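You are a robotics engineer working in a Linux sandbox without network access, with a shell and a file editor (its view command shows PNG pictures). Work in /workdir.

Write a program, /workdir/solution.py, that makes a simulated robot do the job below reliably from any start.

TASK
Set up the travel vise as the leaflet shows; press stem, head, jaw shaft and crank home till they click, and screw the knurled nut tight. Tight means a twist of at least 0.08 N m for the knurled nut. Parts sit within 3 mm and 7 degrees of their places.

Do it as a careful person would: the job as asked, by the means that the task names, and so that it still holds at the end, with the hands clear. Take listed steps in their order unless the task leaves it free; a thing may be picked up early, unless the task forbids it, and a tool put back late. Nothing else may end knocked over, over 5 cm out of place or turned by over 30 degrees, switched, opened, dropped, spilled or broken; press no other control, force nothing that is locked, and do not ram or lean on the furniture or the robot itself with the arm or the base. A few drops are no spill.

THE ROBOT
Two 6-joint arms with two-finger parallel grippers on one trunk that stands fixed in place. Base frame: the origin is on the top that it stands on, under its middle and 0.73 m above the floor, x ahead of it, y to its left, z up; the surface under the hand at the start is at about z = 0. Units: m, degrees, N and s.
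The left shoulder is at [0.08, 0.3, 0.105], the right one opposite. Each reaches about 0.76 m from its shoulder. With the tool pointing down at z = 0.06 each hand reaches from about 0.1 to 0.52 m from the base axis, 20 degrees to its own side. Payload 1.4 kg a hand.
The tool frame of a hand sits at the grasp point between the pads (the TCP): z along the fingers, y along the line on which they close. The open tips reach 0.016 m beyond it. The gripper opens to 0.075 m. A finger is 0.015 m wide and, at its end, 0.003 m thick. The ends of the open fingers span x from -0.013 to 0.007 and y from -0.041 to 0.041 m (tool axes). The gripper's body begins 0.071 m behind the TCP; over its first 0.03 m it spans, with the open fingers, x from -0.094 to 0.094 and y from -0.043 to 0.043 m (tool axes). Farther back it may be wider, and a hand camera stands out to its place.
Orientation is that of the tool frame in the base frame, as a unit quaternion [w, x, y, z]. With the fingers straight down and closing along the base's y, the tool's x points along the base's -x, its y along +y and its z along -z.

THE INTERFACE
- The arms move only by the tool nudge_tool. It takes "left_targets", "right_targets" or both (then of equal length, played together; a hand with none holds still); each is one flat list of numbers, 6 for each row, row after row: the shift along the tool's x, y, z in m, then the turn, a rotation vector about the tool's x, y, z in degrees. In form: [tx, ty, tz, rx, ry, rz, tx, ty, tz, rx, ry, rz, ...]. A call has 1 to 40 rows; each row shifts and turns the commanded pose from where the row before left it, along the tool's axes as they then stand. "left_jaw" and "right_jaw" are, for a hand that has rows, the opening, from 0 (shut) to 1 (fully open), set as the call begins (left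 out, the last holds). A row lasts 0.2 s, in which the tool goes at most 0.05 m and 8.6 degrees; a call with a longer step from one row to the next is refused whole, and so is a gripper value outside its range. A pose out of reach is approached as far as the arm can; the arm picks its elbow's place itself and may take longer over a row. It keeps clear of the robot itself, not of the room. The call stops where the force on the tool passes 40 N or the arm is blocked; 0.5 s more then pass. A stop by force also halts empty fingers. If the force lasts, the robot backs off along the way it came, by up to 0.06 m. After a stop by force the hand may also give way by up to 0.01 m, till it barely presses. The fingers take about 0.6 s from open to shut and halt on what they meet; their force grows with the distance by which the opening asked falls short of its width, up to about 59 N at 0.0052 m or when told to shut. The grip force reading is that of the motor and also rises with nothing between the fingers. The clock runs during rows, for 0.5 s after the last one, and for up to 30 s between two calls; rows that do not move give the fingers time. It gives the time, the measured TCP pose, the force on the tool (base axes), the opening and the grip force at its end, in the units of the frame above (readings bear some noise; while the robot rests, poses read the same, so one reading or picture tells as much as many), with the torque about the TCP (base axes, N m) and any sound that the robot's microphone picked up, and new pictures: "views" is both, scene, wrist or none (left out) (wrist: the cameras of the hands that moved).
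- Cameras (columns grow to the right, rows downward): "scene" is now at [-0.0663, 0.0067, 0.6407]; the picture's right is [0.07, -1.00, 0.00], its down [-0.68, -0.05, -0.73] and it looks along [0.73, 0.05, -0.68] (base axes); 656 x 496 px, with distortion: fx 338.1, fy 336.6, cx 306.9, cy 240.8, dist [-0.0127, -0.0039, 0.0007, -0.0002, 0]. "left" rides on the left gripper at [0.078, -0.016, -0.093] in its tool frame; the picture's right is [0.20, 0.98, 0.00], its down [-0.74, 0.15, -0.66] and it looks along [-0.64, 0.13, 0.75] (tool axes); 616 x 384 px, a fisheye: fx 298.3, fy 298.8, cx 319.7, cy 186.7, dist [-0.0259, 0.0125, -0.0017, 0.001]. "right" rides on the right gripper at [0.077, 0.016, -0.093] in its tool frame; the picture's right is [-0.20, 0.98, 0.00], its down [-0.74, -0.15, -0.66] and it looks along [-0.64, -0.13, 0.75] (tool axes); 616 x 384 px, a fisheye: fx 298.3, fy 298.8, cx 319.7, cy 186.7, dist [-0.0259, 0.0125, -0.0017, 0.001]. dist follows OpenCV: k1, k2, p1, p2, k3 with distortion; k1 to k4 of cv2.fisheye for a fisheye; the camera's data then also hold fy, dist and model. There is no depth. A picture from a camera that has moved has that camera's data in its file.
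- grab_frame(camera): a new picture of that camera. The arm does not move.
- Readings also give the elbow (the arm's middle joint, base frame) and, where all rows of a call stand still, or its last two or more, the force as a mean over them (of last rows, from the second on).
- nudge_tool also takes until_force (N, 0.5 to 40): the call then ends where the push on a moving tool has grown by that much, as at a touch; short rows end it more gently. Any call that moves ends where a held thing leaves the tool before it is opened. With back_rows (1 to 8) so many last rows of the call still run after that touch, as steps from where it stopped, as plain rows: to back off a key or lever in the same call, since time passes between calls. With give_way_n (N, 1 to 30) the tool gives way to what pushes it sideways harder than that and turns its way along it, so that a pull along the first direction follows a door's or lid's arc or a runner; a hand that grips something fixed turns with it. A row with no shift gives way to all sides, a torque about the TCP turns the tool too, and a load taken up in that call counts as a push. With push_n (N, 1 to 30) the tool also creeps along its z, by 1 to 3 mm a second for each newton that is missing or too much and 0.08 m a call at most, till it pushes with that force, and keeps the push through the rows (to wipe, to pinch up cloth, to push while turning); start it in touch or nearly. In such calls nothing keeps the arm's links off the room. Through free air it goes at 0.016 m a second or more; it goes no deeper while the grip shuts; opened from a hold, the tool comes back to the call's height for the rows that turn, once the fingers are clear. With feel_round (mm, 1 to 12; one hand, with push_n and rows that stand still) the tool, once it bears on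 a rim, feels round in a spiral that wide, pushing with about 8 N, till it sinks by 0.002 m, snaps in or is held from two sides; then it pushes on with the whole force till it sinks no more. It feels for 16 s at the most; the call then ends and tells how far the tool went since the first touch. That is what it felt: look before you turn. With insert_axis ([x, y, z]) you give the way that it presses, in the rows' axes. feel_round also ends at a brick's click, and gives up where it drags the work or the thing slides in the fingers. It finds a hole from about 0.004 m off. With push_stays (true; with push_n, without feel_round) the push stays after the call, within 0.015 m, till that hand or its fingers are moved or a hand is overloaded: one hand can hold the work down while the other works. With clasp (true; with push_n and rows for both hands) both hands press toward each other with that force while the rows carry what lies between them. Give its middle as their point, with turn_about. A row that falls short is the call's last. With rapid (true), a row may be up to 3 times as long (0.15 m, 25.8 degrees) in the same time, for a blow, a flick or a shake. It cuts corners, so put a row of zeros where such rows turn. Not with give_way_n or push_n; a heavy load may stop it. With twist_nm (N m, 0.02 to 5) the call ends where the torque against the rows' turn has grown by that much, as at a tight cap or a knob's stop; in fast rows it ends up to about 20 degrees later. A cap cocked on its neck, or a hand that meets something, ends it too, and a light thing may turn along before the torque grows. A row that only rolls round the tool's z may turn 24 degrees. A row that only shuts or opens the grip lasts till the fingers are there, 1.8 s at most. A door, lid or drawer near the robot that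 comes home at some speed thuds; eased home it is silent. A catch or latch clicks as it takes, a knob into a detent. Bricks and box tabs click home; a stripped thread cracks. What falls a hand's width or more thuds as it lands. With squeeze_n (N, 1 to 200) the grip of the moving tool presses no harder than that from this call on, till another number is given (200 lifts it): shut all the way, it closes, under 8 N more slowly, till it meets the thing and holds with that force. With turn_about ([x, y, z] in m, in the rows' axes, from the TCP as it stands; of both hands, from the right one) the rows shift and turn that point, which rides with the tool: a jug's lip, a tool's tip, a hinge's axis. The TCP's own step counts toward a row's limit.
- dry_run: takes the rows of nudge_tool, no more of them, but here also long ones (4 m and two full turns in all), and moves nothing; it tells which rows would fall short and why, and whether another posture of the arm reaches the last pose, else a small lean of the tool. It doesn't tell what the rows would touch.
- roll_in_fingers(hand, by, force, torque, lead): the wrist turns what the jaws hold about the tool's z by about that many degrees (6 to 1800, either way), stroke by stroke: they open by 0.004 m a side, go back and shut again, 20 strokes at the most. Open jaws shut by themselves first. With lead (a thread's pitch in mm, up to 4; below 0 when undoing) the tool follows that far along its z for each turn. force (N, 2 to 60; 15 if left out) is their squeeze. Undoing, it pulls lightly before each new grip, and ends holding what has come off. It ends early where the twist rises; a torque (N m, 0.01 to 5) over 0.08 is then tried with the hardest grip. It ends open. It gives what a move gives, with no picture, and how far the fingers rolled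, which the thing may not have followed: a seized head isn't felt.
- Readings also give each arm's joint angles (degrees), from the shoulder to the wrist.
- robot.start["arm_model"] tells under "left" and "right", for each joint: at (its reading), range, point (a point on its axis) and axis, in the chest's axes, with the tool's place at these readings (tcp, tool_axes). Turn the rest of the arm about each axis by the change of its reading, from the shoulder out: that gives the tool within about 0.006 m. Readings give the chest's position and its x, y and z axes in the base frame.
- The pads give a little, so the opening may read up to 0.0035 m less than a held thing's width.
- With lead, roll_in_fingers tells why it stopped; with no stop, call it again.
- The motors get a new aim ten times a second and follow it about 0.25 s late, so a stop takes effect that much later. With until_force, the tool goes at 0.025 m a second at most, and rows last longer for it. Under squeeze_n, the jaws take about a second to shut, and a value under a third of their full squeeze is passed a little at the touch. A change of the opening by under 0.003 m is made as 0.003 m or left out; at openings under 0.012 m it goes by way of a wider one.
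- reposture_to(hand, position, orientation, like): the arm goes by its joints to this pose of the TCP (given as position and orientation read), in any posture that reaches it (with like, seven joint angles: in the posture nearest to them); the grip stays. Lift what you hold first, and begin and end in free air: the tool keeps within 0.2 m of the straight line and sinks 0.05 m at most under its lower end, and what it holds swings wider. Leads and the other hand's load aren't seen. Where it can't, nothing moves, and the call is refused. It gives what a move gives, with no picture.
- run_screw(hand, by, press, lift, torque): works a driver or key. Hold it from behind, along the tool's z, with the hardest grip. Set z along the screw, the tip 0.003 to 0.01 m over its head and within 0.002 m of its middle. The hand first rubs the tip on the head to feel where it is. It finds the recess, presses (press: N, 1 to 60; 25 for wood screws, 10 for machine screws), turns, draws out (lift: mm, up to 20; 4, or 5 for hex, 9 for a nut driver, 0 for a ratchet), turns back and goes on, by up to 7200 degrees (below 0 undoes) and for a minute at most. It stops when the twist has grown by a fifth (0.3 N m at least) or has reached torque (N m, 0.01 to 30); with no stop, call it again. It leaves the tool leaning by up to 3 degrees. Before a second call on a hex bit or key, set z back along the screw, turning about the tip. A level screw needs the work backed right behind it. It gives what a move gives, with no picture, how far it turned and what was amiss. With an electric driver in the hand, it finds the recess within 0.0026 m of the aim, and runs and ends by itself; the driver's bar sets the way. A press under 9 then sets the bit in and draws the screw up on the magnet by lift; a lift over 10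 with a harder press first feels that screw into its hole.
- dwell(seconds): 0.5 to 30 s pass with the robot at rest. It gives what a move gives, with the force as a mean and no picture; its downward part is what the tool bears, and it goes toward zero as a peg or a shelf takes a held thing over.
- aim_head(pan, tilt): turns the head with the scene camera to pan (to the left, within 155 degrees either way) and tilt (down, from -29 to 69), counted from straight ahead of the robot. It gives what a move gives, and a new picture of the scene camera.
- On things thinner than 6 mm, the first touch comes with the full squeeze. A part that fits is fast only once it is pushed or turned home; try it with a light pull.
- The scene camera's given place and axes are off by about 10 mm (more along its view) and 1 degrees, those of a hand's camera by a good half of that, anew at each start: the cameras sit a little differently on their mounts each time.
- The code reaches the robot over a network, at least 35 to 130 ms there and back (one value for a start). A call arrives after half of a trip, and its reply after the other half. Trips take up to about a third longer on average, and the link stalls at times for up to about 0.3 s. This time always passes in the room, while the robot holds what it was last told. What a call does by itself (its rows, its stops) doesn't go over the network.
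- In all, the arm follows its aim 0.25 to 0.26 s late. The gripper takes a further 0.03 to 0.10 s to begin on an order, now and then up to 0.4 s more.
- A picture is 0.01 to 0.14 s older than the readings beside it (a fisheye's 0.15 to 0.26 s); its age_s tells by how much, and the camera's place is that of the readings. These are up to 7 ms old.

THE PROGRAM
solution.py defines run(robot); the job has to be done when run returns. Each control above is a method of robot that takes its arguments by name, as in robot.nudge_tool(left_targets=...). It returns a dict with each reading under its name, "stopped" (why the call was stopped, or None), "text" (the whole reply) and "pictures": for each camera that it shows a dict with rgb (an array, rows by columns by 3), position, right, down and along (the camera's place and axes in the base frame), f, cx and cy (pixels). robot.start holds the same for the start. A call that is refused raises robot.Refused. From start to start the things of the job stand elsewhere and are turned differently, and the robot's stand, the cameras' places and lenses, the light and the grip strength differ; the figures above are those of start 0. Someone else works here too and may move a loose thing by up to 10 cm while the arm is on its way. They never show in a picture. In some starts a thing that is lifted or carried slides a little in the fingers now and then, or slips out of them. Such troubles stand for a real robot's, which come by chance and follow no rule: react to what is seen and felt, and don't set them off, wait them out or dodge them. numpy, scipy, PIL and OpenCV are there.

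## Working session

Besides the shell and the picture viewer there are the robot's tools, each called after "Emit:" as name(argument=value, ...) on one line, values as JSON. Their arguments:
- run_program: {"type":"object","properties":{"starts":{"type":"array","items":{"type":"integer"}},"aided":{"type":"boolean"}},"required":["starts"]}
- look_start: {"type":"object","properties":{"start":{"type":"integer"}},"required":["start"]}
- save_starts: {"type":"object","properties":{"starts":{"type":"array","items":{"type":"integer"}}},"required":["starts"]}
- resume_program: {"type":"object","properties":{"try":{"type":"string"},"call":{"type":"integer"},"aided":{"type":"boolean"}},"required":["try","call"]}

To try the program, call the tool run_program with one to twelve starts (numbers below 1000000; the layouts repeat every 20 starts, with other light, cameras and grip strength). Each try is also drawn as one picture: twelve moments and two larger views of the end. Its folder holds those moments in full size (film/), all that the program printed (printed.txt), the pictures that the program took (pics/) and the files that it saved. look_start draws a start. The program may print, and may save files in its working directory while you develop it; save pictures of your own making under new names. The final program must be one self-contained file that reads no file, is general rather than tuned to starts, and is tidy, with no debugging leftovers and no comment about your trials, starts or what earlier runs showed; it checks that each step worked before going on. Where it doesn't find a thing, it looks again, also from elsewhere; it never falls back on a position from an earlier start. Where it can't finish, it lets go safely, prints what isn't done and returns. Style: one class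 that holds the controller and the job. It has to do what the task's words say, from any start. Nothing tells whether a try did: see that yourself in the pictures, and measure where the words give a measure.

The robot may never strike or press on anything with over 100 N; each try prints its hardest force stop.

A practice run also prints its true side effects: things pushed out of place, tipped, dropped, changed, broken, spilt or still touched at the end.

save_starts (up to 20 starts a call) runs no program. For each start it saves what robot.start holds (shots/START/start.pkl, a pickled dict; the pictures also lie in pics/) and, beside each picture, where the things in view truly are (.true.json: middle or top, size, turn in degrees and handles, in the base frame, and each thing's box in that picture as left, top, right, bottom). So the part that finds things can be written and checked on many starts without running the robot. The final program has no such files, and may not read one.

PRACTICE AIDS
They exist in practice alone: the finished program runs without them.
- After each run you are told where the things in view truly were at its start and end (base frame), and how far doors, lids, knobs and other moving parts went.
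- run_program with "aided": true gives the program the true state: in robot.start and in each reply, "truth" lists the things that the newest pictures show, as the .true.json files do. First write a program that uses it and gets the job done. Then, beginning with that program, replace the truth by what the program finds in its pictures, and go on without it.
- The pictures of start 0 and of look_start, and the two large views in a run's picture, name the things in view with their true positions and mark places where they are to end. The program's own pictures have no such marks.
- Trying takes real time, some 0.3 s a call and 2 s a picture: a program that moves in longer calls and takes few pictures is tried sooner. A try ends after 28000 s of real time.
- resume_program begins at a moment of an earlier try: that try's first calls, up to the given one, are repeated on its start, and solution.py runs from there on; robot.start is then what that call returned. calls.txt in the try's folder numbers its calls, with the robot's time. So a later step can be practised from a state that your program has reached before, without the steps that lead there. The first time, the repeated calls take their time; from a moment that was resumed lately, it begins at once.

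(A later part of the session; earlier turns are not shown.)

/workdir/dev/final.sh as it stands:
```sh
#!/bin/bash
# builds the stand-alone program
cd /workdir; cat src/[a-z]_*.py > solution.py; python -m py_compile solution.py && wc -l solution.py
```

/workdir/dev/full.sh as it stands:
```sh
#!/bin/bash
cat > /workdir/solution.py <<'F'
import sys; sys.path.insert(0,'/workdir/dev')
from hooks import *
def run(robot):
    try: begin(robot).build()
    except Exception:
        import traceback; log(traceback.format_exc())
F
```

Emit:
run_program(starts=[100,101,102,103,104,105,106,107,108,109,110,111])

```text
start 100: the program ran to its end; ended at 1240 s after 951 calls; force stops 0; side effects: none; picture: runs/061_start100/film.png
truly, at the start (base frame, m): vise pedestal middle [0.458, -0.019, 0.016], turned -177.0 degrees; brass sleeve middle [0.467, 0.079, 0.018], turned -114.0 degrees; bobbin rest middle [0.292, 0.137, 0.023], turned 70.0 degrees; sight screen middle [0.45, -0.23, 0.033], turned 129.0 degrees; square stem middle [0.485, 0.17, 0.06], turned -90.0 degrees; vise head middle [0.345, -0.186, 0.011], turned -93.0 degrees; jaw shaft middle [0.305, -0.03, 0.024], turned 90.0 degrees; rotary crank middle [0.421, 0.211, 0.008], turned 131.0 degrees; knurled nut middle [0.373, -0.12, 0.007], turned -169.0 degrees; sun gear middle [0.39, 0.315, 0.021], turned -80.0 degrees; crank knob middle [0.318, 0.312, 0.01], turned -90.0 degrees; planet gear middle [0.475, 0.325, 0.006], turned -67.0 degrees; planet gear middle [0.405, 0.39, 0.006], turned -44.0 degrees; crank arm middle [0.314, 0.397, 0.009], turned -102.0 degrees; planet gear middle [0.485, 0.405, 0.006], turned -90.0 degrees; pin cap middle [0.303, 0.49, 0.006], turned -90.0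 degrees
truly, at the end (base frame, m): vise pedestal middle [0.201, -0.09, 0.016], turned -74.0 degrees; brass sleeve middle [0.191, -0.057, 0.05], turned -165.0 degrees; bobbin rest middle [0.209, -0.118, 0.089], turned -74.0 degrees; sight screen middle [0.225, -0.106, 0.113], turned -74.0 degrees; vise head middle [0.191, -0.057, 0.129], turned -77.0 degrees; jaw shaft middle [0.198, -0.088, 0.134], turned 13.0 degrees; rotary crank middle [0.184, -0.025, 0.12], turned 18.0 degrees; knurled nut middle [0.191, -0.057, 0.151], turned 147.0 degrees; crank arm middle [0.314, 0.397, 0.009], turned -102.0 degrees; crank knob middle [0.325, 0.311, 0.01], turned -90.0 degrees; pin cap middle [0.303, 0.49, 0.006], turned -90.0 degrees; sun gear middle [0.39, 0.315, 0.021], turned -80.0 degrees; planet gear middle [0.405, 0.39, 0.006], turned -44.0 degrees; pin cap middle [0.299, 0.545, 0.006], turned -90.0 degrees; gear base middle [0.41, 0.54, 0.018], turned -90.0 degrees; planet gear middle [0.475, 0.325, 0.006], turned -67.0 degrees
the pedestal is in place
the stem is in place
the sleeve is in place
the rest is in place
the screen is in place
the head is in place
the shaft is in place
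the crank is in place
the nut is in place
the vise is set up

start 101: the program ran to its end; ended at 1572 s after 1181 calls; force stops 0; side effects: none; picture: runs/061_start101/film.png
truly, at the start (base frame, m): vise pedestal middle [0.139, -0.016, 0.016], turned -90.0 degrees; brass sleeve middle [0.205, 0.293, 0.018], turned 168.0 degrees; bobbin rest middle [0.212, -0.185, 0.023], turned -19.0 degrees; sight screen middle [0.335, -0.294, 0.033], turned -4.0 degrees; square stem middle [0.435, 0.22, 0.06], turned -90.0 degrees; vise head middle [0.399, -0.115, 0.011], turned -121.0 degrees; jaw shaft middle [0.255, 0.02, 0.024], turned 90.0 degrees; rotary crank middle [0.295, 0.127, 0.008], turned 48.0 degrees; knurled nut middle [0.254, -0.106, 0.007], turned -123.0 degrees; sun gear middle [0.34, 0.365, 0.021], turned -80.0 degrees; planet gear middle [0.425, 0.375, 0.006], turned -67.0 degrees; crank knob middle [0.268, 0.362, 0.01], turned -90.0 degrees; planet gear middle [0.355, 0.44, 0.006], turned -44.0 degrees; planet gear middle [0.435, 0.455, 0.006], turned -90.0 degrees; crank arm middle [0.264, 0.447, 0.009], turned -102.0 degrees; pin cap middle [0.253, 0.54, 0.006], turned -90.0 degrees
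truly, at the end (base frame, m): vise pedestal middle [0.19, -0.095, 0.016], turned -79.0 degrees; brass sleeve middle [0.183, -0.061, 0.05], turned -170.0 degrees; bobbin rest middle [0.196, -0.124, 0.089], turned -79.0 degrees; sight screen middle [0.213, -0.113, 0.113], turned -79.0 degrees; square stem middle [0.183, -0.061, 0.066], turned -169.0 degrees; vise head middle [0.183, -0.061, 0.129], turned -81.0 degrees; jaw shaft middle [0.188, -0.093, 0.134], turned 9.0 degrees; rotary crank middle [0.179, -0.028, 0.12], turned 12.0 degrees; knurled nut middle [0.183, -0.061, 0.151], turned 180.0 degrees; crank knob middle [0.268, 0.362, 0.01], turned -90.0 degrees; sun gear middle [0.34, 0.365, 0.021], turned -80.0 degrees; crank arm middle [0.264, 0.447, 0.009], turned -102.0 degrees; planet gear middle [0.355, 0.44, 0.006], turned -44.0 degrees; pin cap middle [0.253, 0.54, 0.006], turned -90.0 degrees; planet gear middle [0.425, 0.375, 0.006], turned -67.0 degrees; planet gear middle [0.435, 0.455, 0.006], turned -90.0 degrees
trouble: the pedestal could not be taken
the pedestal is in place
the stem is in place
the sleeve is in place
the rest is in place
the screen is in place
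the head is in place
trouble: stopped in row 7 (right hand): the held thing left the tool; the commanded pose is now the measured one
the shaft is in place
the crank is in place
the nut is in place
the vise is set up

start 102: the program ran to its end; ended at 1416 s after 1140 calls; force stops 0; side effects: none; picture: runs/061_start102/film.png
truly, at the start (base frame, m): vise pedestal middle [0.393, -0.033, 0.016], turned -35.0 degrees; brass sleeve middle [0.391, 0.251, 0.018], turned 13.0 degrees; bobbin rest middle [0.338, -0.212, 0.023], turned -55.0 degrees; sight screen middle [0.135, 0.04, 0.033], turned -113.0 degrees; square stem middle [0.435, 0.22, 0.06], turned -90.0 degrees; vise head middle [0.336, 0.147, 0.011], turned -147.0 degrees; jaw shaft middle [0.255, 0.02, 0.024], turned 90.0 degrees; rotary crank middle [0.225, 0.168, 0.008], turned -1.0 degrees; knurled nut middle [0.415, 0.14, 0.007], turned -155.0 degrees; sun gear middle [0.34, 0.365, 0.021], turned -80.0 degrees; planet gear middle [0.425, 0.375, 0.006], turned -67.0 degrees; crank knob middle [0.268, 0.362, 0.01], turned -90.0 degrees; planet gear middle [0.355, 0.44, 0.006], turned -44.0 degrees; planet gear middle [0.435, 0.455, 0.006], turned -90.0 degrees; crank arm middle [0.264, 0.447, 0.009], turned -102.0 degrees; pin cap middle [0.253, 0.54, 0.006], turned -90.0 degrees
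truly, at the end (base frame, m): vise pedestal middle [0.188, -0.099, 0.016], turned -74.0 degrees; brass sleeve middle [0.178, -0.065, 0.05], turned 17.0 degrees; bobbin rest middle [0.196, -0.127, 0.089], turned -74.0 degrees; sight screen middle [0.212, -0.114, 0.113], turned -74.0 degrees; vise head middle [0.178, -0.065, 0.129], turned -76.0 degrees; jaw shaft middle [0.185, -0.097, 0.134], turned 15.0 degrees; rotary crank middle [0.171, -0.033, 0.121], turned 25.0 degrees; knurled nut middle [0.178, -0.066, 0.151], turned -163.0 degrees; crank knob middle [0.268, 0.362, 0.01], turned -90.0 degrees; crank arm middle [0.264, 0.447, 0.009], turned -102.0 degrees; sun gear middle [0.34, 0.365, 0.021], turned -80.0 degrees; planet gear middle [0.355, 0.44, 0.006], turned -44.0 degrees; pin cap middle [0.253, 0.54, 0.006], turned -90.0 degrees; planet gear middle [0.425, 0.375, 0.006], turned -67.0 degrees; planet gear middle [0.435, 0.455, 0.006], turned -90.0 degrees; pin cap middle [0.249, 0.595, 0.006], turned -90.0 degrees
the pedestal is in place
the stem is in place
the sleeve is in place
the rest is in place
the screen is in place
the head is in place
the shaft is in place
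the crank is in place
the nut is in place
the vise is set up

start 103: the program ran to its end; ended at 1380 s after 1077 calls; force stops 0; side effects: none; picture: runs/061_start103/film.png
truly, at the start (base frame, m): vise pedestal middle [0.185, -0.028, 0.016], turned -113.0 degrees; brass sleeve middle [0.499, -0.01, 0.018], turned -8.0 degrees; bobbin rest middle [0.264, -0.191, 0.023], turned -32.0 degrees; sight screen middle [0.432, -0.277, 0.033], turned 17.0 degrees; square stem middle [0.485, 0.17, 0.06], turned -90.0 degrees; vise head middle [0.375, -0.047, 0.011], turned -46.0 degrees; jaw shaft middle [0.305, -0.03, 0.024], turned 90.0 degrees; rotary crank middle [0.359, 0.174, 0.008], turned -30.0 degrees; knurled nut middle [0.198, 0.198, 0.007], turned 132.0 degrees; sun gear middle [0.39, 0.315, 0.021], turned -80.0 degrees; crank knob middle [0.318, 0.312, 0.01], turned -90.0 degrees; planet gear middle [0.475, 0.325, 0.006], turned -67.0 degrees; planet gear middle [0.405, 0.39, 0.006], turned -44.0 degrees; crank arm middle [0.314, 0.397, 0.009], turned -102.0 degrees; planet gear middle [0.485, 0.405, 0.006], turned -90.0 degrees; pin cap middle [0.303, 0.49, 0.006], turned -90.0 degrees
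truly, at the end (base frame, m): vise pedestal middle [0.189, -0.093, 0.016], turned -76.0 degrees; brass sleeve middle [0.181, -0.059, 0.05], turned -76.0 degrees; bobbin rest middle [0.196, -0.121, 0.089], turned -76.0 degrees; sight screen middle [0.213, -0.109, 0.113], turned -76.0 degrees; vise head middle [0.18, -0.059, 0.129], turned -78.0 degrees; jaw shaft middle [0.187, -0.091, 0.134], turned 13.0 degrees; rotary crank middle [0.173, -0.027, 0.12], turned 175.0 degrees; knurled nut middle [0.18, -0.059, 0.151], turned 146.0 degrees; crank arm middle [0.314, 0.397, 0.009], turned -102.0 degrees; crank knob middle [0.318, 0.312, 0.01], turned -90.0 degrees; pin cap middle [0.303, 0.49, 0.006], turned -90.0 degrees; sun gear middle [0.39, 0.315, 0.021], turned -80.0 degrees; planet gear middle [0.405, 0.39, 0.006], turned -44.0 degrees; pin cap middle [0.299, 0.545, 0.006], turned -90.0 degrees; gear base middle [0.41, 0.54, 0.018], turned -90.0 degrees; planet gear middle [0.475, 0.325, 0.006], turned -67.0 degrees
the pedestal is in place
the stem is in place
the sleeve is in place
the rest is in place
the screen is in place
trouble: stopped in row 6 (right hand): the held thing left the tool; the commanded pose is now the measured one
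the head is in place
the shaft is in place
the crank is in place
the nut is in place
the vise is set up

start 104: the program ran to its end; ended at 1408 s after 1092 calls; force stops 0; side effects: none; picture: runs/061_start104/film.png
truly, at the start (base frame, m): vise pedestal middle [0.193, 0.167, 0.016], turned 31.0 degrees; brass sleeve middle [0.453, 0.081, 0.018], turned 71.0 degrees; bobbin rest middle [0.186, -0.026, 0.023], turned 47.0 degrees; sight screen middle [0.436, -0.209, 0.033], turned -83.0 degrees; square stem middle [0.485, 0.22, 0.06], turned -90.0 degrees; vise head middle [0.463, 0.003, 0.011], turned -110.0 degrees; jaw shaft middle [0.305, 0.02, 0.024], turned 90.0 degrees; rotary crank middle [0.261, 0.328, 0.008], turned -99.0 degrees; knurled nut middle [0.365, -0.056, 0.007], turned 91.0 degrees; sun gear middle [0.39, 0.365, 0.021], turned -80.0 degrees; crank knob middle [0.318, 0.362, 0.01], turned -90.0 degrees; planet gear middle [0.475, 0.375, 0.006], turned -67.0 degrees; planet gear middle [0.405, 0.44, 0.006], turned -44.0 degrees; crank arm middle [0.314, 0.447, 0.009], turned -102.0 degrees; planet gear middle [0.485, 0.455, 0.006], turned -90.0 degrees; pin cap middle [0.303, 0.54, 0.006], turned -90.0 degrees
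truly, at the end (base frame, m): vise pedestal middle [0.184, -0.097, 0.016], turned -76.0 degrees; brass sleeve middle [0.176, -0.063, 0.05], turned 14.0 degrees; bobbin rest middle [0.192, -0.125, 0.089], turned -76.0 degrees; sight screen middle [0.208, -0.113, 0.113], turned -76.0 degrees; square stem middle [0.176, -0.063, 0.066], turned -166.0 degrees; vise head middle [0.176, -0.064, 0.129], turned -77.0 degrees; jaw shaft middle [0.183, -0.095, 0.134], turned -169.0 degrees; rotary crank middle [0.168, -0.031, 0.12], turned 35.0 degrees; knurled nut middle [0.176, -0.064, 0.151], turned 39.0 degrees; crank knob middle [0.318, 0.362, 0.01], turned -90.0 degrees; crank arm middle [0.314, 0.447, 0.009], turned -102.0 degrees; sun gear middle [0.39, 0.365, 0.021], turned -80.0 degrees; pin cap middle [0.303, 0.54, 0.006], turned -90.0 degrees; planet gear middle [0.405, 0.44, 0.006], turned -44.0 degrees; planet gear middle [0.475, 0.375, 0.006], turned -67.0 degrees; planet gear middle [0.485, 0.455, 0.006], turned -90.0 degrees
the pedestal is in place
the stem is in place
the sleeve is in place
the rest is in place
the screen is in place
the head is in place
the shaft is in place
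the crank is in place
the nut is in place
the vise is set up

start 105: the program ran to its end; ended at 1373 s after 1084 calls; force stops 0; side effects: none; picture: runs/061_start105/film.png
truly, at the start (base frame, m): vise pedestal middle [0.433, -0.068, 0.016], turned 78.0 degrees; brass sleeve middle [0.462, 0.052, 0.018], turned 66.0 degrees; bobbin rest middle [0.201, -0.099, 0.023], turned -94.0 degrees; sight screen middle [0.386, -0.276, 0.033], turned 68.0 degrees; square stem middle [0.485, 0.12, 0.06], turned -90.0 degrees; vise head middle [0.359, 0.189, 0.011], turned -136.0 degrees; jaw shaft middle [0.305, -0.08, 0.024], turned 90.0 degrees; rotary crank middle [0.329, 0.066, 0.008], turned 112.0 degrees; knurled nut middle [0.222, 0.012, 0.007], turned -79.0 degrees; sun gear middle [0.39, 0.265, 0.021], turned -80.0 degrees; planet gear middle [0.405, 0.34, 0.006], turned -44.0 degrees; crank knob middle [0.318, 0.262, 0.01], turned -90.0 degrees; planet gear middle [0.475, 0.275, 0.006], turned -67.0 degrees; crank arm middle [0.314, 0.347, 0.009], turned -102.0 degrees; planet gear middle [0.485, 0.355, 0.006], turned -90.0 degrees; pin cap middle [0.303, 0.44, 0.006], turned -90.0 degrees
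truly, at the end (base frame, m): vise pedestal middle [0.187, -0.097, 0.016], turned -77.0 degrees; brass sleeve middle [0.18, -0.063, 0.05], turned 12.0 degrees; bobbin rest middle [0.194, -0.125, 0.089], turned -77.0 degrees; sight screen middle [0.211, -0.114, 0.113], turned -77.0 degrees; square stem middle [0.18, -0.063, 0.066], turned -167.0 degrees; vise head middle [0.18, -0.063, 0.129], turned -79.0 degrees; jaw shaft middle [0.186, -0.094, 0.134], turned 12.0 degrees; rotary crank middle [0.174, -0.03, 0.12], turned 20.0 degrees; knurled nut middle [0.18, -0.063, 0.151], turned -124.0 degrees; pin cap middle [0.303, 0.44, 0.006], turned -90.0 degrees; crank arm middle [0.314, 0.347, 0.009], turned -102.0 degrees; pin cap middle [0.299, 0.495, 0.006], turned -90.0 degrees; crank knob middle [0.318, 0.262, 0.01], turned -90.0 degrees; planet gear middle [0.405, 0.34, 0.006], turned -44.0 degrees; sun gear middle [0.39, 0.265, 0.021], turned -80.0 degrees; gear base middle [0.41, 0.49, 0.018], turned -90.0 degrees
the pedestal is in place
the stem is in place
the sleeve is in place
the rest is in place
the screen is in place
the head is in place
the shaft is in place
the crank is in place
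the nut is in place
the vise is set up

start 106: the program ran to its end; ended at 1836 s after 1293 calls; force stops 0; side effects: none; picture: runs/061_start106/film.png
truly, at the start (base frame, m): vise pedestal middle [0.416, -0.072, 0.016], turned 96.0 degrees; brass sleeve middle [0.266, 0.072, 0.018], turned -66.0 degrees; bobbin rest middle [0.399, -0.241, 0.023], turned 132.0 degrees; sight screen middle [0.153, -0.041, 0.033], turned -40.0 degrees; square stem middle [0.485, 0.17, 0.06], turned -90.0 degrees; vise head middle [0.27, 0.23, 0.011], turned -92.0 degrees; jaw shaft middle [0.305, -0.03, 0.024], turned 90.0 degrees; rotary crank middle [0.382, 0.083, 0.008], turned -15.0 degrees; knurled nut middle [0.292, -0.13, 0.007], turned -90.0 degrees; sun gear middle [0.39, 0.315, 0.021], turned -80.0 degrees; crank knob middle [0.318, 0.312, 0.01], turned -90.0 degrees; planet gear middle [0.475, 0.325, 0.006], turned -67.0 degrees; planet gear middle [0.405, 0.39, 0.006], turned -44.0 degrees; crank arm middle [0.314, 0.397, 0.009], turned -102.0 degrees; planet gear middle [0.485, 0.405, 0.006], turned -90.0 degrees; pin cap middle [0.303, 0.49, 0.006], turned -90.0 degrees
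truly, at the end (base frame, m): vise pedestal middle [0.195, -0.097, 0.016], turned -76.0 degrees; brass sleeve middle [0.187, -0.063, 0.05], turned -76.0 degrees; bobbin rest middle [0.202, -0.125, 0.089], turned -76.0 degrees; sight screen middle [0.219, -0.113, 0.113], turned -76.0 degrees; square stem middle [0.186, -0.063, 0.066], turned -166.0 degrees; vise head middle [0.186, -0.063, 0.129], turned -78.0 degrees; jaw shaft middle [0.193, -0.095, 0.134], turned -35.0 degrees; rotary crank middle [0.18, -0.031, 0.12], turned -2.0 degrees; knurled nut middle [0.186, -0.063, 0.151], turned 57.0 degrees; crank arm middle [0.314, 0.397, 0.009], turned -102.0 degrees; crank knob middle [0.318, 0.312, 0.01], turned -90.0 degrees; pin cap middle [0.303, 0.49, 0.006], turned -90.0 degrees; sun gear middle [0.39, 0.315, 0.021], turned -80.0 degrees; planet gear middle [0.405, 0.39, 0.006], turned -44.0 degrees; pin cap middle [0.299, 0.545, 0.006], turned -90.0 degrees; gear base middle [0.41, 0.54, 0.018], turned -90.0 degrees
the pedestal is in place
the stem is in place
the sleeve is in place
the rest is in place
the screen is in place
the head is in place
trouble: stopped in row 5 (right hand): the held thing left the tool; the commanded pose is now the measured one
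the shaft is in place
the crank is in place
trouble: stopped in row 5 (right hand): the held thing left the tool; the commanded pose is now the measured one
the nut is in place
the vise is set up

start 107: the program ran to its end; ended at 1417 s after 1061 calls; force stops 0; side effects: none; picture: runs/061_start107/film.png
truly, at the start (base frame, m): vise pedestal middle [0.372, 0.131, 0.016], turned 74.0 degrees; brass sleeve middle [0.505, 0.243, 0.018], turned -29.0 degrees; bobbin rest middle [0.353, -0.148, 0.023], turned -14.0 degrees; sight screen middle [0.203, -0.043, 0.033], turned -88.0 degrees; square stem middle [0.485, 0.17, 0.06], turned -90.0 degrees; vise head middle [0.363, -0.02, 0.011], turned -174.0 degrees; jaw shaft middle [0.305, -0.03, 0.024], turned 90.0 degrees; rotary crank middle [0.489, 0.045, 0.008], turned 8.0 degrees; knurled nut middle [0.236, 0.065, 0.007], turned -6.0 degrees; sun gear middle [0.39, 0.315, 0.021], turned -80.0 degrees; crank knob middle [0.318, 0.312, 0.01], turned -90.0 degrees; planet gear middle [0.475, 0.325, 0.006], turned -67.0 degrees; planet gear middle [0.405, 0.39, 0.006], turned -44.0 degrees; crank arm middle [0.314, 0.397, 0.009], turned -102.0 degrees; planet gear middle [0.485, 0.405, 0.006], turned -90.0 degrees; pin cap middle [0.303, 0.49, 0.006], turned -90.0 degrees
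truly, at the end (base frame, m): vise pedestal middle [0.198, -0.094, 0.016], turned -77.0 degrees; brass sleeve middle [0.19, -0.06, 0.05], turned -78.0 degrees; bobbin rest middle [0.204, -0.123, 0.089], turned -77.0 degrees; sight screen middle [0.221, -0.111, 0.113], turned -77.0 degrees; vise head middle [0.19, -0.061, 0.129], turned -79.0 degrees; jaw shaft middle [0.196, -0.092, 0.134], turned 12.0 degrees; rotary crank middle [0.183, -0.028, 0.12], turned 77.0 degrees; knurled nut middle [0.189, -0.061, 0.151], turned -56.0 degrees; crank arm middle [0.314, 0.397, 0.009], turned -102.0 degrees; crank knob middle [0.318, 0.312, 0.01], turned -90.0 degrees; pin cap middle [0.303, 0.49, 0.006], turned -90.0 degrees; sun gear middle [0.39, 0.315, 0.021], turned -80.0 degrees; planet gear middle [0.405, 0.39, 0.006], turned -44.0 degrees; pin cap middle [0.299, 0.545, 0.006], turned -90.0 degrees; gear base middle [0.41, 0.54, 0.018], turned -90.0 degrees; planet gear middle [0.485, 0.405, 0.006], turned -90.0 degrees
the pedestal is in place
the stem is in place
the sleeve is in place
the rest is in place
the screen is in place
the head is in place
the shaft is in place
the crank is in place
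the nut is in place
the vise is set up

start 108: the program ran to its end; ended at 1294 s after 999 calls; force stops 0; side effects: none; picture: runs/061_start108/film.png
truly, at the start (base frame, m): vise pedestal middle [0.43, -0.117, 0.016], turned 46.0 degrees; brass sleeve middle [0.404, -0.243, 0.018], turned -12.0 degrees; bobbin rest middle [0.278, -0.329, 0.023], turned -78.0 degrees; sight screen middle [0.495, -0.361, 0.033], turned -24.0 degrees; square stem middle [0.485, 0.12, 0.06], turned -90.0 degrees; vise head middle [0.303, 0.141, 0.011], turned -11.0 degrees; jaw shaft middle [0.305, -0.08, 0.024], turned 90.0 degrees; rotary crank middle [0.552, 0.2, 0.008], turned -114.0 degrees; knurled nut middle [0.214, -0.015, 0.007], turned -163.0 degrees; sun gear middle [0.39, 0.265, 0.021], turned -80.0 degrees; planet gear middle [0.405, 0.34, 0.006], turned -44.0 degrees; crank knob middle [0.318, 0.262, 0.01], turned -90.0 degrees; planet gear middle [0.475, 0.275, 0.006], turned -67.0 degrees; crank arm middle [0.314, 0.347, 0.009], turned -102.0 degrees; planet gear middle [0.485, 0.355, 0.006], turned -90.0 degrees; pin cap middle [0.303, 0.44, 0.006], turned -90.0 degrees
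truly, at the end (base frame, m): vise pedestal middle [0.2, -0.09, 0.016], turned -76.0 degrees; brass sleeve middle [0.191, -0.056, 0.05], turned 14.0 degrees; bobbin rest middle [0.207, -0.118, 0.089], turned -76.0 degrees; sight screen middle [0.224, -0.106, 0.113], turned -76.0 degrees; vise head middle [0.191, -0.056, 0.129], turned -79.0 degrees; jaw shaft middle [0.197, -0.088, 0.134], turned 12.0 degrees; rotary crank middle [0.184, -0.024, 0.12], turned 66.0 degrees; knurled nut middle [0.191, -0.056, 0.151], turned -83.0 degrees; pin cap middle [0.303, 0.44, 0.006], turned -90.0 degrees; crank arm middle [0.314, 0.347, 0.009], turned -102.0 degrees; pin cap middle [0.299, 0.495, 0.006], turned -90.0 degrees; crank knob middle [0.318, 0.262, 0.01], turned -90.0 degrees; planet gear middle [0.405, 0.34, 0.006], turned -44.0 degrees; sun gear middle [0.39, 0.265, 0.021], turned -80.0 degrees; gear base middle [0.41, 0.49, 0.018], turned -90.0 degrees; planet gear middle [0.485, 0.355, 0.006], turned -90.0 degrees
the pedestal is in place
the stem is in place
the sleeve is in place
the rest is in place
the screen is in place
the head is in place
the shaft is in place
the crank is in place
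the nut is in place
the vise is set up

start 109: the program ran to its end; ended at 1407 s after 1047 calls; force stops 0; side effects: none; picture: runs/061_start109/film.png
truly, at the start (base frame, m): vise pedestal middle [0.301, 0.178, 0.016], turned 144.0 degrees; brass sleeve middle [0.411, 0.047, 0.018], turned -69.0 degrees; bobbin rest middle [0.202, -0.222, 0.023], turned 30.0 degrees; sight screen middle [0.512, -0.342, 0.033], turned 72.0 degrees; square stem middle [0.485, 0.17, 0.06], turned -90.0 degrees; vise head middle [0.506, 0.241, 0.011], turned -67.0 degrees; jaw shaft middle [0.305, -0.03, 0.024], turned 90.0 degrees; rotary crank middle [0.472, 0.101, 0.008], turned -120.0 degrees; knurled nut middle [0.391, -0.116, 0.007], turned 144.0 degrees; sun gear middle [0.39, 0.315, 0.021], turned -80.0 degrees; crank knob middle [0.318, 0.312, 0.01], turned -90.0 degrees; planet gear middle [0.475, 0.325, 0.006], turned -67.0 degrees; planet gear middle [0.405, 0.39, 0.006], turned -44.0 degrees; crank arm middle [0.314, 0.397, 0.009], turned -102.0 degrees; planet gear middle [0.485, 0.405, 0.006], turned -90.0 degrees; pin cap middle [0.303, 0.49, 0.006], turned -90.0 degrees
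truly, at the end (base frame, m): vise pedestal middle [0.2, -0.089, 0.016], turned -78.0 degrees; brass sleeve middle [0.193, -0.055, 0.05], turned -78.0 degrees; bobbin rest middle [0.206, -0.118, 0.089], turned -78.0 degrees; sight screen middle [0.223, -0.106, 0.113], turned -78.0 degrees; square stem middle [0.193, -0.055, 0.066], turned -168.0 degrees; vise head middle [0.193, -0.055, 0.129], turned -79.0 degrees; jaw shaft middle [0.198, -0.087, 0.134], turned 11.0 degrees; rotary crank middle [0.187, -0.023, 0.12], turned 16.0 degrees; knurled nut middle [0.193, -0.055, 0.151], turned 90.0 degrees; crank arm middle [0.314, 0.397, 0.009], turned -102.0 degrees; crank knob middle [0.318, 0.312, 0.01], turned -90.0 degrees; pin cap middle [0.303, 0.49, 0.006], turned -90.0 degrees; sun gear middle [0.39, 0.315, 0.021], turned -80.0 degrees; planet gear middle [0.405, 0.39, 0.006], turned -44.0 degrees; pin cap middle [0.299, 0.545, 0.006], turned -90.0 degrees; gear base middle [0.41, 0.54, 0.018], turned -90.0 degrees
the pedestal is in place
the stem is in place
the sleeve is in place
the rest is in place
the screen is in place
the head is in place
the shaft is in place
the crank is in place
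the nut is in place
the vise is set up

start 110: the program ran to its end; ended at 1445 s after 1127 calls; force stops 0; side effects: none; picture: runs/061_start110/film.png
truly, at the start (base frame, m): vise pedestal middle [0.4, -0.058, 0.016], turned -96.0 degrees; brass sleeve middle [0.329, 0.105, 0.018], turned 116.0 degrees; bobbin rest middle [0.188, -0.095, 0.023], turned -87.0 degrees; sight screen middle [0.409, -0.256, 0.033], turned 129.0 degrees; square stem middle [0.485, 0.17, 0.06], turned -90.0 degrees; vise head middle [0.5, 0.049, 0.011], turned -46.0 degrees; jaw shaft middle [0.305, -0.03, 0.024], turned 90.0 degrees; rotary crank middle [0.284, 0.188, 0.008], turned -81.0 degrees; knurled nut middle [0.425, 0.132, 0.007], turned -173.0 degrees; sun gear middle [0.39, 0.315, 0.021], turned -80.0 degrees; crank knob middle [0.318, 0.312, 0.01], turned -90.0 degrees; planet gear middle [0.475, 0.325, 0.006], turned -67.0 degrees; planet gear middle [0.405, 0.39, 0.006], turned -44.0 degrees; crank arm middle [0.314, 0.397, 0.009], turned -102.0 degrees; planet gear middle [0.485, 0.405, 0.006], turned -90.0 degrees; pin cap middle [0.303, 0.49, 0.006], turned -90.0 degrees
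truly, at the end (base frame, m): vise pedestal middle [0.175, -0.096, 0.016], turned -78.0 degrees; brass sleeve middle [0.168, -0.061, 0.05], turned 104.0 degrees; bobbin rest middle [0.183, -0.124, 0.089], turned -77.0 degrees; sight screen middle [0.199, -0.112, 0.113], turned -77.0 degrees; vise head middle [0.168, -0.062, 0.129], turned -79.0 degrees; jaw shaft middle [0.174, -0.093, 0.134], turned 80.0 degrees; rotary crank middle [0.162, -0.029, 0.121], turned 27.0 degrees; knurled nut middle [0.167, -0.062, 0.151], turned 171.0 degrees; crank arm middle [0.314, 0.397, 0.009], turned -102.0 degrees; crank knob middle [0.318, 0.312, 0.01], turned -90.0 degrees; pin cap middle [0.303, 0.49, 0.006], turned -90.0 degrees; sun gear middle [0.39, 0.315, 0.021], turned -80.0 degrees; planet gear middle [0.405, 0.39, 0.006], turned -44.0 degrees; pin cap middle [0.299, 0.545, 0.006], turned -90.0 degrees; gear base middle [0.41, 0.54, 0.018], turned -90.0 degrees; planet gear middle [0.475, 0.325, 0.006], turned -67.0 degrees
the pedestal is in place
the stem is in place
the sleeve is in place
the rest is in place
the screen is in place
the head is in place
the shaft is in place
trouble: stopped in row 23 (left hand): the held thing left the tool; the commanded pose is now the measured one
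the crank is in place
the nut is in place
the vise is set up

start 111: the program ran to its end; ended at 1430 s after 1072 calls; force stops 0; side effects: none; picture: runs/061_start111/film.png
truly, at the start (base frame, m): vise pedestal middle [0.404, -0.166, 0.016], turned 89.0 degrees; brass sleeve middle [0.479, -0.255, 0.018], turned 107.0 degrees; bobbin rest middle [0.207, -0.088, 0.023], turned 22.0 degrees; sight screen middle [0.381, -0.377, 0.033], turned -33.0 degrees; square stem middle [0.485, 0.07, 0.06], turned -90.0 degrees; vise head middle [0.465, -0.017, 0.011], turned -89.0 degrees; jaw shaft middle [0.305, -0.13, 0.024], turned 90.0 degrees; rotary crank middle [0.409, 0.1, 0.008], turned 29.0 degrees; knurled nut middle [0.349, -0.029, 0.007], turned 157.0 degrees; planet gear middle [0.405, 0.29, 0.006], turned -44.0 degrees; sun gear middle [0.39, 0.215, 0.021], turned -80.0 degrees; crank arm middle [0.314, 0.297, 0.009], turned -102.0 degrees; planet gear middle [0.485, 0.305, 0.006], turned -90.0 degrees; planet gear middle [0.475, 0.225, 0.006], turned -67.0 degrees; crank knob middle [0.318, 0.212, 0.01], turned -90.0 degrees; pin cap middle [0.303, 0.39, 0.006], turned -90.0 degrees
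truly, at the end (base frame, m): vise pedestal middle [0.193, -0.095, 0.016], turned -76.0 degrees; brass sleeve middle [0.185, -0.061, 0.05], turned -166.0 degrees; bobbin rest middle [0.201, -0.123, 0.089], turned -76.0 degrees; sight screen middle [0.217, -0.111, 0.113], turned -76.0 degrees; vise head middle [0.185, -0.061, 0.129], turned -78.0 degrees; jaw shaft middle [0.192, -0.092, 0.134], turned 13.0 degrees; rotary crank middle [0.178, -0.029, 0.12], turned 179.0 degrees; knurled nut middle [0.185, -0.061, 0.151], turned 143.0 degrees; pin cap middle [0.303, 0.39, 0.006], turned -90.0 degrees; pin cap middle [0.299, 0.445, 0.006], turned -90.0 degrees; crank arm middle [0.314, 0.297, 0.009], turned -102.0 degrees; gear base middle [0.41, 0.44, 0.018], turned -90.0 degrees; planet gear middle [0.405, 0.29, 0.006], turned -44.0 degrees; crank knob middle [0.318, 0.212, 0.01], turned -90.0 degrees; sun gear middle [0.39, 0.215, 0.021], turned -80.0 degrees; planet gear middle [0.485, 0.305, 0.006], turned -90.0 degrees
the pedestal is in place
the stem is in place
the sleeve is in place
the rest is in place
the screen is in place
trouble: stopped in row 8 (left hand): the held thing left the tool; the commanded pose is now the measured one
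the head is in place
the shaft is in place
the crank is in place
the nut is in place
the vise is set up
```

```bash
cd /workdir && cp -r src src_061 && cp solution.py dev/solution_061.py && bash dev/full.sh
```

```text
(no output)
```

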